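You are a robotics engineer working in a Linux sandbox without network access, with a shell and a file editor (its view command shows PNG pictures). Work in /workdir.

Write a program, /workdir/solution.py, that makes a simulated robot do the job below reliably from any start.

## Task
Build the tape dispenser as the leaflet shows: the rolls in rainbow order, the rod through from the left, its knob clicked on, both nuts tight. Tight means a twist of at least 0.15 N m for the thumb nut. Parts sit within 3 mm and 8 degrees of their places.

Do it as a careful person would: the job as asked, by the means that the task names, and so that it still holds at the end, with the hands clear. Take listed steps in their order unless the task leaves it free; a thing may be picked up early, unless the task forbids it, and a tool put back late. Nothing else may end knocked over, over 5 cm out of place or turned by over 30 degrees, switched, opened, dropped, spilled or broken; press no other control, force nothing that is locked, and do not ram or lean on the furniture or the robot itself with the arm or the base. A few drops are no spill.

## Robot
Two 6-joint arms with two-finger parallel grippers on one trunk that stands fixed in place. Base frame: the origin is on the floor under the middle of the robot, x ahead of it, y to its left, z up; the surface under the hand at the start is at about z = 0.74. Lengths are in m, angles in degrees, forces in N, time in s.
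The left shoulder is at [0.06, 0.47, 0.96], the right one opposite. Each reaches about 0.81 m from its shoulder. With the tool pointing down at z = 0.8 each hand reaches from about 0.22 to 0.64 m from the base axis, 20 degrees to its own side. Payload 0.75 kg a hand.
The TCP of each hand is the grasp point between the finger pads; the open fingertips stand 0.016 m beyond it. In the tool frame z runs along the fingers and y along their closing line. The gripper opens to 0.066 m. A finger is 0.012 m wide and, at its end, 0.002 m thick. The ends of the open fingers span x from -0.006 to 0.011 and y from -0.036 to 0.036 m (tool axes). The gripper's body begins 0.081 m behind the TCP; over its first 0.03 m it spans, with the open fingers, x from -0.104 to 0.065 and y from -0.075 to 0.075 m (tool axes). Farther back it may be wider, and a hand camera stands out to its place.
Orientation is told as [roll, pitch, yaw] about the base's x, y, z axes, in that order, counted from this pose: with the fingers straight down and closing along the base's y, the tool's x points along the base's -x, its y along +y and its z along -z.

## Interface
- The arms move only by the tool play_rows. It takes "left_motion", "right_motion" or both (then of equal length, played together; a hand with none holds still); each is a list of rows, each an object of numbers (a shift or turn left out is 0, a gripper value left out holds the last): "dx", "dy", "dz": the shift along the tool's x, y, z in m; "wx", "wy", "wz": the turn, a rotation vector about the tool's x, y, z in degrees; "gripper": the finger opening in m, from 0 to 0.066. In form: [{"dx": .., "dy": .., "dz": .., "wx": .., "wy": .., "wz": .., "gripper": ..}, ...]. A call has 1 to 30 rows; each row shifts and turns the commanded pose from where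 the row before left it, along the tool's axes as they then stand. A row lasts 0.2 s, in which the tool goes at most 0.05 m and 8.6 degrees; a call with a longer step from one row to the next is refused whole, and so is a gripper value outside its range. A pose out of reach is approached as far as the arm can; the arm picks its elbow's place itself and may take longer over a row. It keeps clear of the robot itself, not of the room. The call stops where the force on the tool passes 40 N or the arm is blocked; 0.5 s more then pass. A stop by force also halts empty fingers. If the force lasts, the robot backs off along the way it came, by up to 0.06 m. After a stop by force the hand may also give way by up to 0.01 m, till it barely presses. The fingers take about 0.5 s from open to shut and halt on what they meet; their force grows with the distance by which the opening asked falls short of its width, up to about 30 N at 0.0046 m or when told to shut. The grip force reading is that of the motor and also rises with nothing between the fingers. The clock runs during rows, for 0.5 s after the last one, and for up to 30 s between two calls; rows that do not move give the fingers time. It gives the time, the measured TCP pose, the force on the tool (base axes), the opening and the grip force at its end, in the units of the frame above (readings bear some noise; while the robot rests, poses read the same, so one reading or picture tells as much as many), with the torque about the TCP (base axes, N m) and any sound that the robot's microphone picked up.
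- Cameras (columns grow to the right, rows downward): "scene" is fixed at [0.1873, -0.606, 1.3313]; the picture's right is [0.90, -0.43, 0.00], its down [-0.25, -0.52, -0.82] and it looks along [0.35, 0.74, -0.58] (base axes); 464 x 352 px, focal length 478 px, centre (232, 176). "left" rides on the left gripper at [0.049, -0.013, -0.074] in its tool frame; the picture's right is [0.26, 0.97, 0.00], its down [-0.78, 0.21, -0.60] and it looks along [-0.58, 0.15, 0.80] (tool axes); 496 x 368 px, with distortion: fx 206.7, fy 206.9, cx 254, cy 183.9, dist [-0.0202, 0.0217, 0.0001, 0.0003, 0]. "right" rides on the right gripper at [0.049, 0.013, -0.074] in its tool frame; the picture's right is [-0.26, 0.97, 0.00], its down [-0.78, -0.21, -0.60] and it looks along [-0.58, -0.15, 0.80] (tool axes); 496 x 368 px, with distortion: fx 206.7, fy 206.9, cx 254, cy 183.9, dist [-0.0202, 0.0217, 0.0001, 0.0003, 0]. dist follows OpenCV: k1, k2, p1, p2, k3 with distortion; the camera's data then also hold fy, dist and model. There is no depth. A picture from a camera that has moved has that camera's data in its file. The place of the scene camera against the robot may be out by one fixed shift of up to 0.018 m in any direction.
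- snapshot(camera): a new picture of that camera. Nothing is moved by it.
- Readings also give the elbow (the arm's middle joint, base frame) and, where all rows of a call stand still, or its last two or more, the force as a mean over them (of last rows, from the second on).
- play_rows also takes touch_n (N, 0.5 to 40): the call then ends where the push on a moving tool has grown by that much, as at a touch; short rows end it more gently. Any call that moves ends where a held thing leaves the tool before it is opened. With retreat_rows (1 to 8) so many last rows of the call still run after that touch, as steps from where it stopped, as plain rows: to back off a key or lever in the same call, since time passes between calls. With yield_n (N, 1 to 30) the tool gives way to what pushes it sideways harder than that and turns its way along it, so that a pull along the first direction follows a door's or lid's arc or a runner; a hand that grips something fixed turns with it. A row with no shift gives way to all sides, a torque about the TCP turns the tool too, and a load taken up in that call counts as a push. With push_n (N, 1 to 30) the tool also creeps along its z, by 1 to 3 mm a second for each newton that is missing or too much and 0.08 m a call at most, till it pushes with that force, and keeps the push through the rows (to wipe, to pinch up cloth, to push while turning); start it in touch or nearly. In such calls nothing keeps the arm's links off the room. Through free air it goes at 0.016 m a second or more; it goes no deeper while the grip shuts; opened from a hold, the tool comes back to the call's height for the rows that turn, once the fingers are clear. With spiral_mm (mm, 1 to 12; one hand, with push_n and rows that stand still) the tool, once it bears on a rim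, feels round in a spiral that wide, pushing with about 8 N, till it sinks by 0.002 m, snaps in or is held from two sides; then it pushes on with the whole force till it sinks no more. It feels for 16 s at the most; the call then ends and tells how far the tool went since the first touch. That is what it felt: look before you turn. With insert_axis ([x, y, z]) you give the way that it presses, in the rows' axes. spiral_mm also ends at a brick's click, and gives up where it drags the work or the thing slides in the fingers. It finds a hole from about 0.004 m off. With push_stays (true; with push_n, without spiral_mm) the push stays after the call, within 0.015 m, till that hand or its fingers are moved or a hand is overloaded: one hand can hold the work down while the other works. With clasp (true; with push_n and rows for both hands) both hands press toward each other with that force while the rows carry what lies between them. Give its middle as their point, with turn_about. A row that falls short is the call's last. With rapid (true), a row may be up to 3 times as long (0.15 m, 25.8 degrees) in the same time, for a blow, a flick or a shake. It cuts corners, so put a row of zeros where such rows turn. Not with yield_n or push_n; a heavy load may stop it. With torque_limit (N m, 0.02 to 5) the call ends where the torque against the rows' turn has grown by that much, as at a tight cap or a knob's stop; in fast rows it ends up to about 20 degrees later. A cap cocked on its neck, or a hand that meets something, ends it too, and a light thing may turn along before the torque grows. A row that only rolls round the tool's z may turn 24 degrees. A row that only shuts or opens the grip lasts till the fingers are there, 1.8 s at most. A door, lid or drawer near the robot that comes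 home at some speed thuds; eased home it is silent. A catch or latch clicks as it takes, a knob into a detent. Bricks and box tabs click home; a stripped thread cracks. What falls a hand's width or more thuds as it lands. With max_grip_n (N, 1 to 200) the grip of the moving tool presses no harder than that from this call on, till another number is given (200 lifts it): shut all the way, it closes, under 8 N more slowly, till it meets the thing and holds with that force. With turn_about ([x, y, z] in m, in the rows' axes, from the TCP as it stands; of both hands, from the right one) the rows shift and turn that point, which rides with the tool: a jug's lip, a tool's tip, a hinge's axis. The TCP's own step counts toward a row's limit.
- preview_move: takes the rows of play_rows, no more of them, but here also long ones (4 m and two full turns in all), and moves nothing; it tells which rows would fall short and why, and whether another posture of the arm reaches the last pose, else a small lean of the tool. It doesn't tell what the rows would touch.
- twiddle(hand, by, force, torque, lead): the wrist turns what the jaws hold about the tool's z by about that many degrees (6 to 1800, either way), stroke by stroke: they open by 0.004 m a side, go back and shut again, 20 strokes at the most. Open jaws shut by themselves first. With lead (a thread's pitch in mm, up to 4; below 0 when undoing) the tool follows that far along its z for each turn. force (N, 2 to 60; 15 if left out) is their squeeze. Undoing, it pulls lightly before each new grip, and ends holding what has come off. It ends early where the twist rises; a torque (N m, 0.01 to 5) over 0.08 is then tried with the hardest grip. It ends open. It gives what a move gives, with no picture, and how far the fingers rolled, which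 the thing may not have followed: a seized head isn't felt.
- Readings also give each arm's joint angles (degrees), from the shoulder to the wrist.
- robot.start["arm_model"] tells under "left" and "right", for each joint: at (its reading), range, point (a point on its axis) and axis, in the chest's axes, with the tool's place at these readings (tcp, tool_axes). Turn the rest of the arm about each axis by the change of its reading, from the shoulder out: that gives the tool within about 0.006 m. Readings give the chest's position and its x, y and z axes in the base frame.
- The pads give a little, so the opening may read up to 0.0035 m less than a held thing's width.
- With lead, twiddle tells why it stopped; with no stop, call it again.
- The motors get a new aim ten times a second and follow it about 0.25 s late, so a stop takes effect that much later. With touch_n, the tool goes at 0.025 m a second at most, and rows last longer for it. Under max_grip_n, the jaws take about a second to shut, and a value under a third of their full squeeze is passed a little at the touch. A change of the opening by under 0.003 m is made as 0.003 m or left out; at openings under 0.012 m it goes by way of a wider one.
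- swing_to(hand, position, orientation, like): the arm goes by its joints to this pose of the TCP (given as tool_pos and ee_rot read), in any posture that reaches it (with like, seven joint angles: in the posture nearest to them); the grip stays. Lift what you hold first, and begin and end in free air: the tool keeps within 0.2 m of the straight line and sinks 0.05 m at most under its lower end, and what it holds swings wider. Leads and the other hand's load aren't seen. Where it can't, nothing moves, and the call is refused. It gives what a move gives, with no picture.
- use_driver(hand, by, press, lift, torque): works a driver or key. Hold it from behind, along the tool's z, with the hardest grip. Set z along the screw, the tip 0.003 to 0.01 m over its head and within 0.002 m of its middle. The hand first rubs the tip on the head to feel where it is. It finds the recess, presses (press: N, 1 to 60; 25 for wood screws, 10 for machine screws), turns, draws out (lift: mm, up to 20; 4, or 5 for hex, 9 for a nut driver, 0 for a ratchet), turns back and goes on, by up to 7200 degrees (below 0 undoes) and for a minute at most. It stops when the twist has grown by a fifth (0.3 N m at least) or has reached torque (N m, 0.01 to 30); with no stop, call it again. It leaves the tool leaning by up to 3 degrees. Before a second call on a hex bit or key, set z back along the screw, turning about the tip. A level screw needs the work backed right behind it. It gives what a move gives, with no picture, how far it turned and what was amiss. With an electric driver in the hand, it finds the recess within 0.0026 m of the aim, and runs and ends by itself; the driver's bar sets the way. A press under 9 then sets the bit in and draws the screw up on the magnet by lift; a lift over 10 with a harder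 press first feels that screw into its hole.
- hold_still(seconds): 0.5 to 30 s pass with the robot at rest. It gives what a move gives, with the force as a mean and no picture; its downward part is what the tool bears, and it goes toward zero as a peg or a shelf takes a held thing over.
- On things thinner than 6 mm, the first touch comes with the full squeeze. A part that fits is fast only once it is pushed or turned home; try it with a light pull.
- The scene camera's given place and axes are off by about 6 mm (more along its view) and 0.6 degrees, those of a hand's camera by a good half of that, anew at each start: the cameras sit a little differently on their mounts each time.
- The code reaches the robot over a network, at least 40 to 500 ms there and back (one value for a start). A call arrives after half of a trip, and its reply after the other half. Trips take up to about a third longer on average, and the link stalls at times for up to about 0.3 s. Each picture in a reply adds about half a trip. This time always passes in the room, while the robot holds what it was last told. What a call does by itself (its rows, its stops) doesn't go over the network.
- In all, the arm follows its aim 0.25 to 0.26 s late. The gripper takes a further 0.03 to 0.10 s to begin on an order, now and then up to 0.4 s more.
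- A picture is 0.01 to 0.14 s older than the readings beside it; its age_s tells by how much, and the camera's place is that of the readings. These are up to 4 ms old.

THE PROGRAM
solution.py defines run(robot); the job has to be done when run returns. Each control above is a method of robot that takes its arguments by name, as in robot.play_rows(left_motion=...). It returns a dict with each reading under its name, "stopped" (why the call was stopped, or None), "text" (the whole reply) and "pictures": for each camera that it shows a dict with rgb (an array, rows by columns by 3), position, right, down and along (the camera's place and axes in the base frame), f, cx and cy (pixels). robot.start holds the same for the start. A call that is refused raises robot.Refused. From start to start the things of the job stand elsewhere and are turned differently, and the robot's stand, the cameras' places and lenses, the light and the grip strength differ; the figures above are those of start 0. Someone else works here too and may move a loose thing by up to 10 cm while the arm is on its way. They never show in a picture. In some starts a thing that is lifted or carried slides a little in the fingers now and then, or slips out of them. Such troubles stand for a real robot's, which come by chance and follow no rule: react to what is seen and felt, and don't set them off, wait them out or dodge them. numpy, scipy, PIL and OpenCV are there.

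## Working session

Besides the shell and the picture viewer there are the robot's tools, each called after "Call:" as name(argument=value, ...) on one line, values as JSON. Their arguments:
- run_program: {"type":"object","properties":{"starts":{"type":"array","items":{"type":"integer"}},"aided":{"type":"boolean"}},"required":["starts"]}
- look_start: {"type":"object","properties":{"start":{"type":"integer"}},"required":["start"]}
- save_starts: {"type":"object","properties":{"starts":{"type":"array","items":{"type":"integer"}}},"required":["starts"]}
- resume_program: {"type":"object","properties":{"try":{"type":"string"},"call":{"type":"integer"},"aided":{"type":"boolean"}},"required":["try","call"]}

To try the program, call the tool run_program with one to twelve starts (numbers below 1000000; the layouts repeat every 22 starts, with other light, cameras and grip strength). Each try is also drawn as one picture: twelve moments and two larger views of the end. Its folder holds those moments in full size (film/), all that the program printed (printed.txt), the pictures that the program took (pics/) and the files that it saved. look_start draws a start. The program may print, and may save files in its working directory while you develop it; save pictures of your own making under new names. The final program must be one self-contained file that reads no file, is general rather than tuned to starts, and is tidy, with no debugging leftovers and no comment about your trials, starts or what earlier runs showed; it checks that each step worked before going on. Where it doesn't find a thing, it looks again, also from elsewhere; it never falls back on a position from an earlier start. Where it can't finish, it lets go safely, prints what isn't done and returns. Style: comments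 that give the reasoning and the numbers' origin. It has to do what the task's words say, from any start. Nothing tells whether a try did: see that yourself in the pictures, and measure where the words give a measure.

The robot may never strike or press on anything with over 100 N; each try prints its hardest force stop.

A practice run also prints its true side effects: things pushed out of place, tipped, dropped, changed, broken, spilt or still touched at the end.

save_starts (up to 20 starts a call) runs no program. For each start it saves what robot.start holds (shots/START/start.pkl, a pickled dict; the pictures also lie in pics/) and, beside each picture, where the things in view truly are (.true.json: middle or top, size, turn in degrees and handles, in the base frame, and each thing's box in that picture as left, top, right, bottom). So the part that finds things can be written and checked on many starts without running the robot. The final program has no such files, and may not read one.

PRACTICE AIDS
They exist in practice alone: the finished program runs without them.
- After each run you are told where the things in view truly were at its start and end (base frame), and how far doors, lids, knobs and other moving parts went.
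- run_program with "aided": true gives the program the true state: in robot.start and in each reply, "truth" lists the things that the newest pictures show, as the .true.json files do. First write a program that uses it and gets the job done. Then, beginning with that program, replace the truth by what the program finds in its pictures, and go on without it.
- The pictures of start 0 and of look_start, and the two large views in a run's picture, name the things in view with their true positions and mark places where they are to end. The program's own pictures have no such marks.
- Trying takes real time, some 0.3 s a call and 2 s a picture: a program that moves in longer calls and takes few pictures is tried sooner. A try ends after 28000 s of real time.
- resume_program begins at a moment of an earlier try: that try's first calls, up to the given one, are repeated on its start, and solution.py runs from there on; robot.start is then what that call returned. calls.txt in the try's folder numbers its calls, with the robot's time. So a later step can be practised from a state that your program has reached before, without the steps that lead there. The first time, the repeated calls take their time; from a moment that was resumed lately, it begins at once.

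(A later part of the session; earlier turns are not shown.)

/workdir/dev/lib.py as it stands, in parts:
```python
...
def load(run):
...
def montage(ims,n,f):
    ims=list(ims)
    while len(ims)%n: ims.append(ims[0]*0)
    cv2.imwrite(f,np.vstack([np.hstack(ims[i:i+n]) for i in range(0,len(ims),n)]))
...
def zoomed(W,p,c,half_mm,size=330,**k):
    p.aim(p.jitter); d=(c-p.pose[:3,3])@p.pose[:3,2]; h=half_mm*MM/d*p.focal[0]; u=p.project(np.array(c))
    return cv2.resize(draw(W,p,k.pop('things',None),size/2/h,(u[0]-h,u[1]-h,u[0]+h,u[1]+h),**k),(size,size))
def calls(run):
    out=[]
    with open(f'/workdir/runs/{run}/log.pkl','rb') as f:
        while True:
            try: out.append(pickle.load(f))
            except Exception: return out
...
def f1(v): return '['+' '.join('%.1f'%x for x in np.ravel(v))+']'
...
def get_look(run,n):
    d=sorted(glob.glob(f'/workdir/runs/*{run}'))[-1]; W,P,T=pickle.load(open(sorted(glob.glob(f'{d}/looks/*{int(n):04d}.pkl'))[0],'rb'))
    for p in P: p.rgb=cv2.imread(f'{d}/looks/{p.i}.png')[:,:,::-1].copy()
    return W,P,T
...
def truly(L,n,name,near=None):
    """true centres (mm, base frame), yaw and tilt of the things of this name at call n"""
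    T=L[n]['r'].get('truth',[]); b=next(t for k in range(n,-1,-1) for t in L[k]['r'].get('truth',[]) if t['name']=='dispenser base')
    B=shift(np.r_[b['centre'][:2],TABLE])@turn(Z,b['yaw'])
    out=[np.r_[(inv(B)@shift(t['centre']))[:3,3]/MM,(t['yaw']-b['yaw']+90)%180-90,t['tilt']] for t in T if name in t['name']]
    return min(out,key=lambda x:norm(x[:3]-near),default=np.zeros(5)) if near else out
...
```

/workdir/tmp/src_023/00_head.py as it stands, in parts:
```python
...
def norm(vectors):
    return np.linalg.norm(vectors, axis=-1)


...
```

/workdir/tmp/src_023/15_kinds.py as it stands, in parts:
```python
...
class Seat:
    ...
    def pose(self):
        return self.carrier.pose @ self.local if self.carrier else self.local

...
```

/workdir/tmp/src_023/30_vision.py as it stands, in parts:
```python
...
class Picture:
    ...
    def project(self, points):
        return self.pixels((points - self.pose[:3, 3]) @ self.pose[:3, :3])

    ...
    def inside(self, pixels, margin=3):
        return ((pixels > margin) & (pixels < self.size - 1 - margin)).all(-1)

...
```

```bash
cd /workdir && cat > q <<'E'
#!/bin/bash
# q start from to : log without the plain looks
R=${R:-023} W=${W:-120} /workdir/p $1 $2 $3 | grep -v "^#[0-9]* see\|STATE t="
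E
chmod +x q; ./q 48 520 608 | tail -22; echo; ./q 54 505 545 | tail -9;  ./q 54 546 700 | grep -v "feed\|gone" | head -30; echo; ./q 52 570 640 | head -30; cat > tmp/rodt.py <<'E'
import sys; sys.path.insert(0,'/workdir/dev')
from lib import *
r=sys.argv[1]; L=calls(r)
for f in sorted(glob.glob(f'runs/{r}/looks/look*.pkl')):
    n=int(f[-8:-4])
    if int(sys.argv[2])<=n<=int(sys.argv[3]):
        W,P,T=get_look(r,n); t=T[-1]; M=inv(W.kit[0].pose)@t.pose
        if t.kind=='rod': print(n,'est',f1(M[:3,3]/MM),'dir',f1(np.degrees(M[1:3,0])),'tip',f1((M@mm(ROD_TIP))[:3,3]/MM),'true',f1(truly(L,n,'dispenser rod')[[0,1,2,4]]),'eye',f1((inv(W.kit[0].pose)@P[-1 if t.parent is W.arms[0] else 0].pose)[:3,3]/MM))
E
python tmp/rodt.py 023_start48 520 607 | awk 'NR%2'
```

```text
#536 gone [4.7 -0.1 1.6] [-11.0 13.3 5.2]
#544 feed 1 aim [0.0 -0.0 -0.0] start [1.1 -0.8 -0.0]
#547 LOW base 0.49/760 [-0.0 1.2 -0.0 0.0 0.0 -0.8]
#547 gone [5.1 0.1 1.4] [-10.7 12.8 5.7]
#555 feed 0 aim [0.0 0.0 0.0] start [0.7 -0.3 0.0]
#558 LOW base 0.48/744 [-0.0 0.4 0.0 0.0 0.0 -0.5]
#558 gone [5.6 1.5 1.3] [-11.4 13.1 5.2]
#566 feed 1 aim [0.0 -0.0 0.0] start [1.2 0.3 1.2]
#569 LOW base 0.45/737 [-0.2 0.5 0.0 0.0 0.0 -0.5]
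#569 gone [6.0 1.3 2.2] [-11.6 13.1 5.6]
#579 feed 0 aim [0.0 0.0 0.0] start [0.2 1.4 1.8]
#582 gone [6.4 4.1 -1.1] [-12.3 14.0 4.9]
#590 feed 1 aim [0.0 -0.0 -0.0] start [0.8 0.4 0.8]
#593 gone [6.4 1.9 1.4] [-9.0 10.9 3.6]
#597 feed 0 aim [0.0 0.0 0.0] start [-0.3 -0.6 -0.3]
#600 LOW base 0.51/745 [-0.0 0.7 0.0 0.0 0.0 -0.7]
#600 gone [5.6 0.7 -0.3] [-6.4 7.4 4.7]
#604 feed 1 aim [0.0 -0.0 0.0] start [0.3 0.2 0.0]
#607 LOW base 0.47/721 [-0.1 0.7 0.0 0.0 0.0 -0.4]
#607 gone [5.6 0.6 1.2] [-12.5 13.3 4.0]
Looking again: the rod does not go home
#607 == STATE trouble t=1116 cpu=59 mem=251

#520 feed 0 aim [0.0 0.0 0.0] start [1.5 0.3 0.2]
#523 gone [13.4 1.5 0.8] [-7.4 8.7 2.5]
#528 rests rod [-1.0 0.5 0.2 0.0 -0.3 -0.1]
#537 pushed to -38.9 of -39.0, seen [-38.8 0.4 0.2 -0.0 0.2 0.1] [-8.1 8.9 4.2]
#540 LOW base 0.47/749 [1.2 -0.1 -0.0 0.0 -0.0 -0.7]
#540 LOW rod 0.50/32 [-0.2 -0.0 -0.0 -0.0 0.1 0.1]
#540 pushed to -14.1 of -13.0, seen [-19.4 -0.4 -0.7 -2.3 0.5 -0.2] [-8.0 11.5 4.8]
Looking again: the rod does not slide through
#543 == STATE trouble t=959 cpu=58 mem=227
#590 LOW end plate 0.45/358 [-0.1 1.3 2.1 -1.7 0.7 -0.4]
#590 == STATE survey t=1054 cpu=64 mem=241
#590 fetch end plate right 0.2 lean 13 to base [80.5 24.0 33.0]
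#596 grip end plate [0.5 -0.1 0.3 0.0 0.0 0.1] width 8.1 of 9
#615 plate [1.1 0.3 2.2 -0.1 -0.1 0.0]
#617 plate [0.5 0.5 2.3 0.1 0.2 0.1]
#622 rests end plate [0.1 0.0 -0.0 -0.1 0.3 -0.2]
#622 fetch rod left 1.2 lean 20 to base [-4.0 24.0 33.0]
#629 grip rod [0.1 0.6 -0.3 -0.0 -0.1 -0.1] width 20.8 of 22

#575 grip knob [0.4 -1.2 0.4 -0.2 -0.6 0.1] width 20.9 of 22
#584 LOW rod 0.00/0 [-0.3 -0.0 0.0 -0.0 0.4 -0.2]
#588 LOW rod 0.00/0 [-0.0 0.0 0.9 -0.0 0.0 -0.0]
#588 pushed to 0.1 of 1.0, seen [0.0 -0.0 0.0 0.0 -0.0 0.0] [-12.9 27.2 4.0]
#598 feed 0 aim [0.0 0.0 0.0] start [-0.1 0.1 -0.2]
#599 gone [-9.8 -0.8 -0.9] [16.6 2.6 -6.5]
#600 squeeze 3 [6.2 9.7 -0.5] [-1.9 -0.1 -0.1] [-16.3 -0.6 -2.7] [0.2 0.4 0.6]
#601 squeeze 5 [10.0 10.4 0.1] [-1.5 -0.6 -0.2] [-34.8 -1.0 1.5] [1.0 0.4 1.7]
#602 squeeze 7 [9.9 1.3 1.6] [-1.2 -1.1 -0.3] [-19.0 -1.4 2.3] [1.3 0.2 2.1]
 #603 play_rows {'stopped': 'stopped in row 3 (left hand): the force on the tool passed its limit at 40 N (the readings 
#603 squeeze 9 [-0.2 -5.2 -0.8] [-1.2 -1.3 -0.0] [16.3 0.6 0.3] [1.3 0.4 1.7]
Looking again: the knob does not go home
#608 == STATE trouble t=1149 cpu=68 mem=265
#622 LOW rod 0.00/0 [-0.0 -0.0 0.9 0.0 0.0 -0.0]
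#625 LOW rod 0.00/0 [0.0 0.0 0.9 -0.0 -0.0 0.0]
#625 pushed to -0.0 of 1.0, seen [-0.0 0.0 0.0 0.0 -0.0 -0.0] [-13.2 20.1 5.9]
#631 feed 0 aim [0.0 0.0 0.0] start [0.5 0.4 0.5]
#632 gone [-10.7 -1.7 -1.0] [15.9 3.6 -8.0]
#633 squeeze 3 [4.9 -1.4 -2.4] [-1.1 -0.6 -0.0] [9.1 3.8 -2.7] [0.2 -0.0 -0.1]
#634 squeeze 5 [7.6 4.9 1.2] [-1.3 -0.8 0.1] [-22.7 -2.8 1.2] [0.1 1.1 -0.3]
#635 squeeze 7 [10.4 -3.8 1.7] [-0.6 -1.2 -0.2] [-19.0 -2.1 2.5] [1.3 0.9 1.5]
#636 squeeze 9 [13.9 2.5 3.2] [-0.5 -1.2 -0.2] [-26.9 -1.5 3.7] [1.6 1.0 1.7]
 #637 play_rows {'heard': 'snap'}
#637 squeeze 11 [14.3 -8.8 4.6] [-0.8 -1.7 -0.2] [-28.5 -1.8 6.6] [2.3 -0.1 2.7]Traceback (most recent call last):
  File "/workdir/tmp/rodt.py", line 8, in <module>
    if t.kind=='rod': print(n,'est',f1(M[:3,3]/MM),'dir',f1(np.degrees(M[1:3,0])),'tip',f1((M@mm(ROD_TIP))[:3,3]/MM),'true',f1(truly(L,n,'dispenser rod')[[0,1,2,4]]),'eye',f1((inv(W.kit[0].pose)@P[-1 if t.parent is W.arms[0] else 0].pose)[:3,3]/MM))
                                                                                                                               ~~~~~~~~~~~~~~~~~~~~~~~~~~^^^^^^^^^^^
TypeError: list indices must be integers or slices, not list
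```

```bash
cd /workdir && cat > tmp/rods.py <<'E'
import sys,re; sys.path.insert(0,'/workdir/dev')
from lib import *
for d in sorted(sum((glob.glob('runs/%s_*'%r) for r in sys.argv[1:]),[])):
    r=d[5:]; L=calls(r); s=open(d+'/out.txt').read(); out=[]; E=[]; eye=None
    for m in re.finditer(r'#(\d+) +gone \[([-\d.]+)',s):
        n=int(m[1])
        if not glob.glob(f'{d}/looks/look{n:04d}.pkl'): continue
        W,P,T=pickle.load(open(f'{d}/looks/look{n:04d}.pkl','rb')); t=T[-1]
        if t.kind!='rod': continue
        B=inv(W.kit[0].pose); M=B@t.pose; tip=(M@mm(ROD_TIP))[:3,3]/MM; k=np.abs(np.array(SLOTS)-tip[0]).argmin()
        out.append(str(k) if float(m[2])>9.7 else 'abcdefg'[k]); tr=truly(L,n,'dispenser rod')
        if tr and k==0: E.append((M[2,3]/MM-tr[0][2],np.degrees(M[2,0])+tr[0][4]-90))
        if eye is None:
            e=(B@next((p for p in P if p.arm is not t.parent),P[0]).pose)[:3,3]/MM-tip; eye='az%4.0f el%3.0f d%.0f'%(np.degrees(np.arctan2(e[1],e[0])),np.degrees(np.arcsin(e[2]/norm(e))),norm(e)); own=next(p for p in P if p.arm is t.parent); eye+=' own-tip %d'%own.inside(own.project((t.pose@mm(ROD_TIP))[:3,3]))
    print(r[:3],r[9:],eye,'err z,tilt',f1(np.median(E,0)) if E else '',''.join(out))
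E
python tmp/rods.py 021 023; ./v 023_start48 0 547; cp tmp/a.png tmp/b.png;  ./v 023_start54 0 537 540
```

```text
021 22 az -14 el 57 d247 own-tip 0 err z,tilt [1.3 1.2] aaaa012344
021 24 az  15 el 59 d250 own-tip 0 err z,tilt [-0.2 0.6] 01234
021 29 az -43 el 65 d264 own-tip 0 err z,tilt [1.1 0.5] 01234
021 31 az -23 el 57 d260 own-tip 0 err z,tilt [1.7 0.9] aaaa012d3e4
021 33 az -18 el 51 d255 own-tip 1 err z,tilt [-0.3 -0.1] aaaaaaaa0123456
021 34 az -89 el 41 d273 own-tip 1 err z,tilt [-0.0 0.1] 01234
021 35 az -95 el 44 d276 own-tip 0 err z,tilt [-0.3 0.0] 01234
021 41 az  29 el 59 d247 own-tip 0 err z,tilt [-0.0 1.1] 01234
023 47 az -18 el 57 d255 own-tip 0 err z,tilt [1.2 1.6] aaaaaaaaaaaaaaaa01234
023 48 az -50 el 47 d262 own-tip 1 err z,tilt [3.7 2.5] aaaaaaaa0b1234456
023 49 az  16 el 58 d243 own-tip 0 err z,tilt [0.5 0.9] 01234
023 50 az -39 el 66 d264 own-tip 0 err z,tilt [-0.7 -0.1] 01234
023 52 az -65 el 46 d265 own-tip 1 err z,tilt [-1.1 -0.3] 01234
023 54 az-101 el 39 d280 own-tip 1 err z,tilt [-0.0 0.1] 012340123456
023 58 az  -6 el 58 d254 own-tip 0 err z,tilt [2.4 1.3] aaaa012d34
023 59 az-115 el 38 d284 own-tip 1 err z,tilt [-0.5 -0.5] 01234
023 60 az -99 el 39 d276 own-tip 1 err z,tilt [1.3 0.6] 01234
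023 61 az  20 el 59 d246 own-tip 0 err z,tilt [1.7 2.0] a01234
023 62 az -38 el 66 d262 own-tip 0 err z,tilt [-0.3 0.4] 01234
023 64 az -16 el 58 d247 own-tip 0 err z,tilt [0.9 1.2] 01234
```

View /workdir/tmp/b.png

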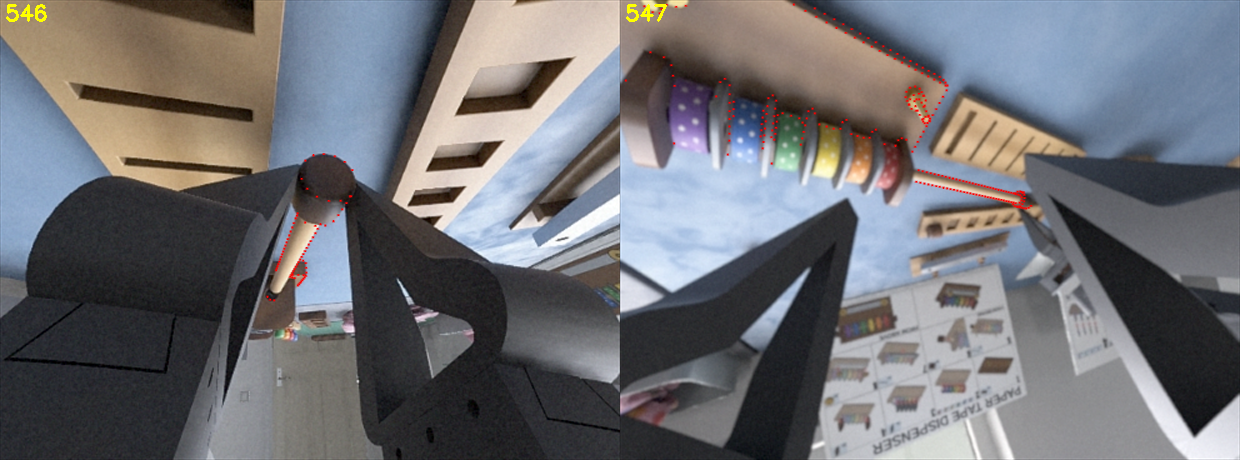

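```bash
cd /workdir && cp tmp/a.png tmp/c.png; R=023 W=120 ./p 48 515 537 | grep see; cat > tmp/x.py <<'E'
import sys; sys.path.insert(0,'/workdir/dev')
from lib import *
ims=[]
for n in (523,547):
    n=min((int(f[-8:-4]) for f in glob.glob('runs/023_start48/looks/look*.pkl')),key=lambda k:abs(k-n))
    W,P,T=get_look('023_start48',n); t=T[-1]
    for p,x,h in zip(P,(-20,20),(45,100)): ims.append(zoomed(W,p,(t.pose@mm(x))[:3,3],h,450,things=[t]))
montage(ims,4,'tmp/a.png')
E
python tmp/x.py
```

```text
#523 see lr base 0.78/765 d0.1,0.1 > d0.1,0.1 | rod 0.95/119 d1.6,0.9
#526 see lr base 0.80/761 d0.1,0.0 > d0.1,0.0 | rod 0.82/124 d3.4,2.0
#536 see lr base 0.49/761 d0.3,0.8 > d4.6,1.1 | rod 0.88/144 d0.7,0.8
```

View /workdir/tmp/a.png

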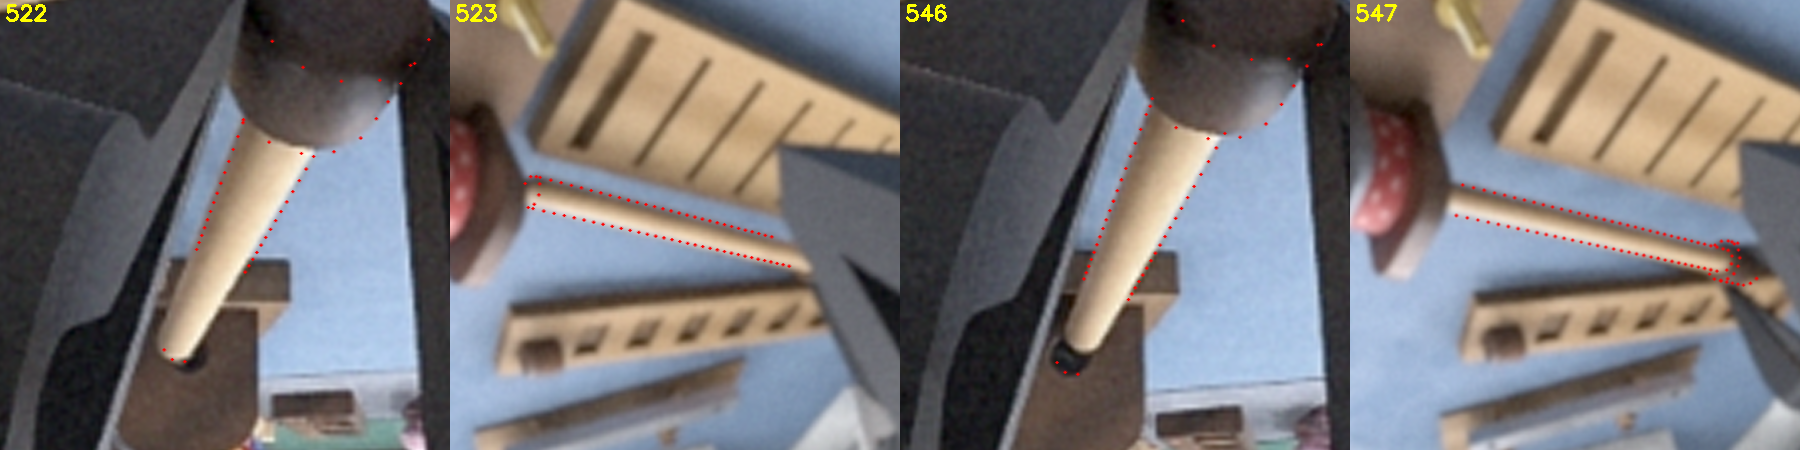

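```bash
cd /workdir && sed -i "s/truly(L,n,'dispenser rod')\[\[0,1,2,4\]\]/truly(L,n,'dispenser rod')[0][[0,1,2,4]]/; s/,'eye'.*$/)/" tmp/rodt.py && python tmp/rodt.py 023_start48 515 560; python tmp/rodt.py 023_start58 400 700 | head -5; grep -n '"rod"' src/10_shapes.py src/15_kinds.py | head -3; sed -n 1,94p src/30_vision.py
```

```text
523 est [-203.0 19.9 31.5] dir [-0.7 0.6] tip [-102.0 18.6 32.6] true [-203.5 19.8 31.0 89.0]
526 est [-189.8 24.3 36.9] dir [-0.5 0.7] tip [-88.8 23.5 38.1] true [-190.0 26.6 34.0 91.0]
536 est [-184.3 23.6 34.7] dir [0.2 -0.4] tip [-83.3 23.9 34.1] true [-184.2 26.6 31.0 92.0]
547 est [-183.9 22.2 34.1] dir [1.1 -0.1] tip [-82.9 24.1 33.9] true [-185.0 24.3 30.0 92.0]
550 est [-188.9 24.3 31.4] dir [-0.3 -0.8] tip [-88.0 23.9 30.0] true [-190.2 26.6 28.0 93.0]
558 est [-183.4 24.3 32.5] dir [0.7 -0.1] tip [-82.4 25.5 32.3] true [-185.4 26.5 28.0 93.0]
463 est [-318.1 177.0 22.0] dir [26.5 0.0] tip [-228.5 223.6 22.1] true [-317.6 178.9 22.0 90.0]
472 est [-202.7 22.7 30.2] dir [0.6 -0.9] tip [-101.7 23.7 28.5] true [-204.2 23.9 25.0 94.0]
475 est [-188.4 24.3 31.8] dir [-0.2 -1.7] tip [-87.4 24.0 28.8] true [-189.4 25.6 29.0 94.0]
479 est [-183.7 23.0 34.6] dir [0.7 -0.7] tip [-82.7 24.3 33.3] true [-184.4 22.8 31.0 93.0]
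484 est [-183.9 22.3 34.4] dir [0.8 -1.2] tip [-82.9 23.7 32.3] true [-185.7 21.3 32.0 93.0]
src/10_shapes.py:199:    "rod": Shape(5).cylinder(10.6, -100.6, -81.2, ALONG_X).cylinder(6, -81.2, 98, ALONG_X),
src/15_kinds.py:4:LONG = CARRIERS + ["rod", "bar"]
src/15_kinds.py:6:KIT = CARRIERS + 2 * ["end plate"] + 5 * ["divider"] + 6 * ["roll"] + ["knob", "rod", "bar", "nut", "nut"]
# ---------------------------------------------------------------------------- pictures

EDGE_BINS = 8  # directions told apart when edges are looked up


class Picture:
    """A picture from a hand's camera, with the arms' readings at its time."""

    def __init__(self, data, arm, arms):
        self.rgb, self.arm = data["rgb"], arm
        self.focal = np.array([data["f"], data["fy"]])
        self.centre = np.array([data["cx"], data["cy"]]) - 0.5
        self.lens = np.array(data["dist"], float)
        self.size = np.array(self.rgb.shape[1::-1])
        self.joints = {each: each.joints for each in arms}
        self.widths = {each: each.width for each in arms}
        self.joints[arm] = arm.inverse(camera_pose(data) @ inv(arm.read_mount))
        self.aim(EYE)

    def aim(self, jitter):
        """Place the camera by the latest estimate of the arm's errors, and a small error of this picture alone."""
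        self.jitter = jitter
        self.pose = self.arm.pose_at(self.joints[self.arm]) @ self.arm.mount @ jitter

    def pixels(self, local):
        """Pixels of points given in the camera's own axes; what lies behind it lands far outside."""
        flat = local[..., :2] / np.maximum(local[..., 2:], 1e-6)
        x, y = flat[..., 0], flat[..., 1]
        r2 = np.minimum(x * x + y * y, 4.0)
        k1, k2, p1, p2, k3 = self.lens
        gain = 1 + r2 * (k1 + r2 * (k2 + r2 * k3)) + 2 * np.clip(p1 * y + p2 * x, -0.1, 0.1)
        return np.stack([x * gain + p2 * r2, y * gain + p1 * r2], -1) * self.focal + self.centre

    def project(self, points):
        return self.pixels((points - self.pose[:3, 3]) @ self.pose[:3, :3])

    def rays(self, pixels):
        """Unit sight lines in the camera's own axes."""
        scaled = ((np.asarray(pixels, float) - self.centre) / self.focal).reshape(-1, 1, 2)
        flat = cv2.undistortPoints(scaled, np.eye(3), self.lens)[:, 0]
        return unit(np.c_[flat, np.ones(len(flat))])

    def inside(self, pixels, margin=3):
        return ((pixels > margin) & (pixels < self.size - 1 - margin)).all(-1)

    def cover(self, solids, grow):
        """Mask of what the given (shape, pose) pairs cover, grown by some pixels."""
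        mask = np.zeros(self.rgb.shape[:2], np.uint8)
        for shape, pose in solids:
            for hull in shape.hulls:
                local = carry(inv(self.pose) @ pose, hull.points)
                local = local[local[:, 2] > 0.004]
                if len(local) > 2:
                    outline = cv2.convexHull(np.clip(self.pixels(local), -4000, 4000).round().astype(np.int32))
                    cv2.fillConvexPoly(mask, outline, 1)
        return cv2.dilate(mask, np.ones((2 * grow + 1,) * 2, np.uint8)) > 0

    def robot_solids(self):
        """What of the robot can stand in this picture; a hand's camera sees only its fingers."""
        return [(BEAM, EYE)] + [solid for arm, joints in self.joints.items()
                                for solid in arm.solids(joints, self.widths[arm])[:2 if arm is self.arm else 4]]

    @cached_property
    def hidden(self):
        """Mask of the robot and of the picture's border, where nothing is known."""
        mask = self.cover(self.robot_solids(), 4)
        mask[[0, -1]] = mask[:, [0, -1]] = True
        return mask

    @cached_property
    def glare(self):
        return cv2.erode(self.rgb[..., 1], np.ones((3, 3))) > 242

    def index(self, pixels):
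        """Rows and columns of the nearest pixels; what lies outside gets the border."""
        nearest = np.clip(pixels + 0.5, 0, self.size - 1).astype(np.int32)
        return nearest[..., 1], nearest[..., 0]

    def tints(self):
        """Colours as complex numbers: the angle is the hue, the size is the saturation."""
        rgb = cv2.GaussianBlur(self.rgb, (0, 0), 0.8).astype(np.float32)
        return rgb @ np.exp(2j * np.pi / 3 * np.arange(3)).astype(np.complex64) / (rgb.mean(2) + 5)

    @cached_property
    def features(self):
        """Brightness and two colour differences, scaled so that a faint edge is about 1 a pixel.

        Colour counts more than brightness, as shadows and highlights hardly change it.
        """
        rgb = self.rgb.astype(np.float32)
        red, green, blue = cv2.split(rgb / (rgb.mean(2, keepdims=True) + 25))
        bright = rgb.mean(2) / (np.percentile(rgb[::8, ::8], 75) + 20)
        colours = cv2.GaussianBlur(cv2.merge([red - blue, 1.3 * green - 0.65 * (red + blue)]), (0, 0), 0.6)
        return np.dstack([bright, colours]).astype(np.float32) * 28
```

```bash
cd /workdir && wc -l src/*
```

```text
   116 src/00_head.py
   233 src/10_shapes.py
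   144 src/15_kinds.py
   104 src/20_arm.py
   359 src/30_vision.py
   284 src/40_plan.py
   328 src/45_find.py
   109 src/47_station.py
   154 src/50_motion.py
   209 src/55_handle.py
   440 src/60_job.py
  2480 total
```

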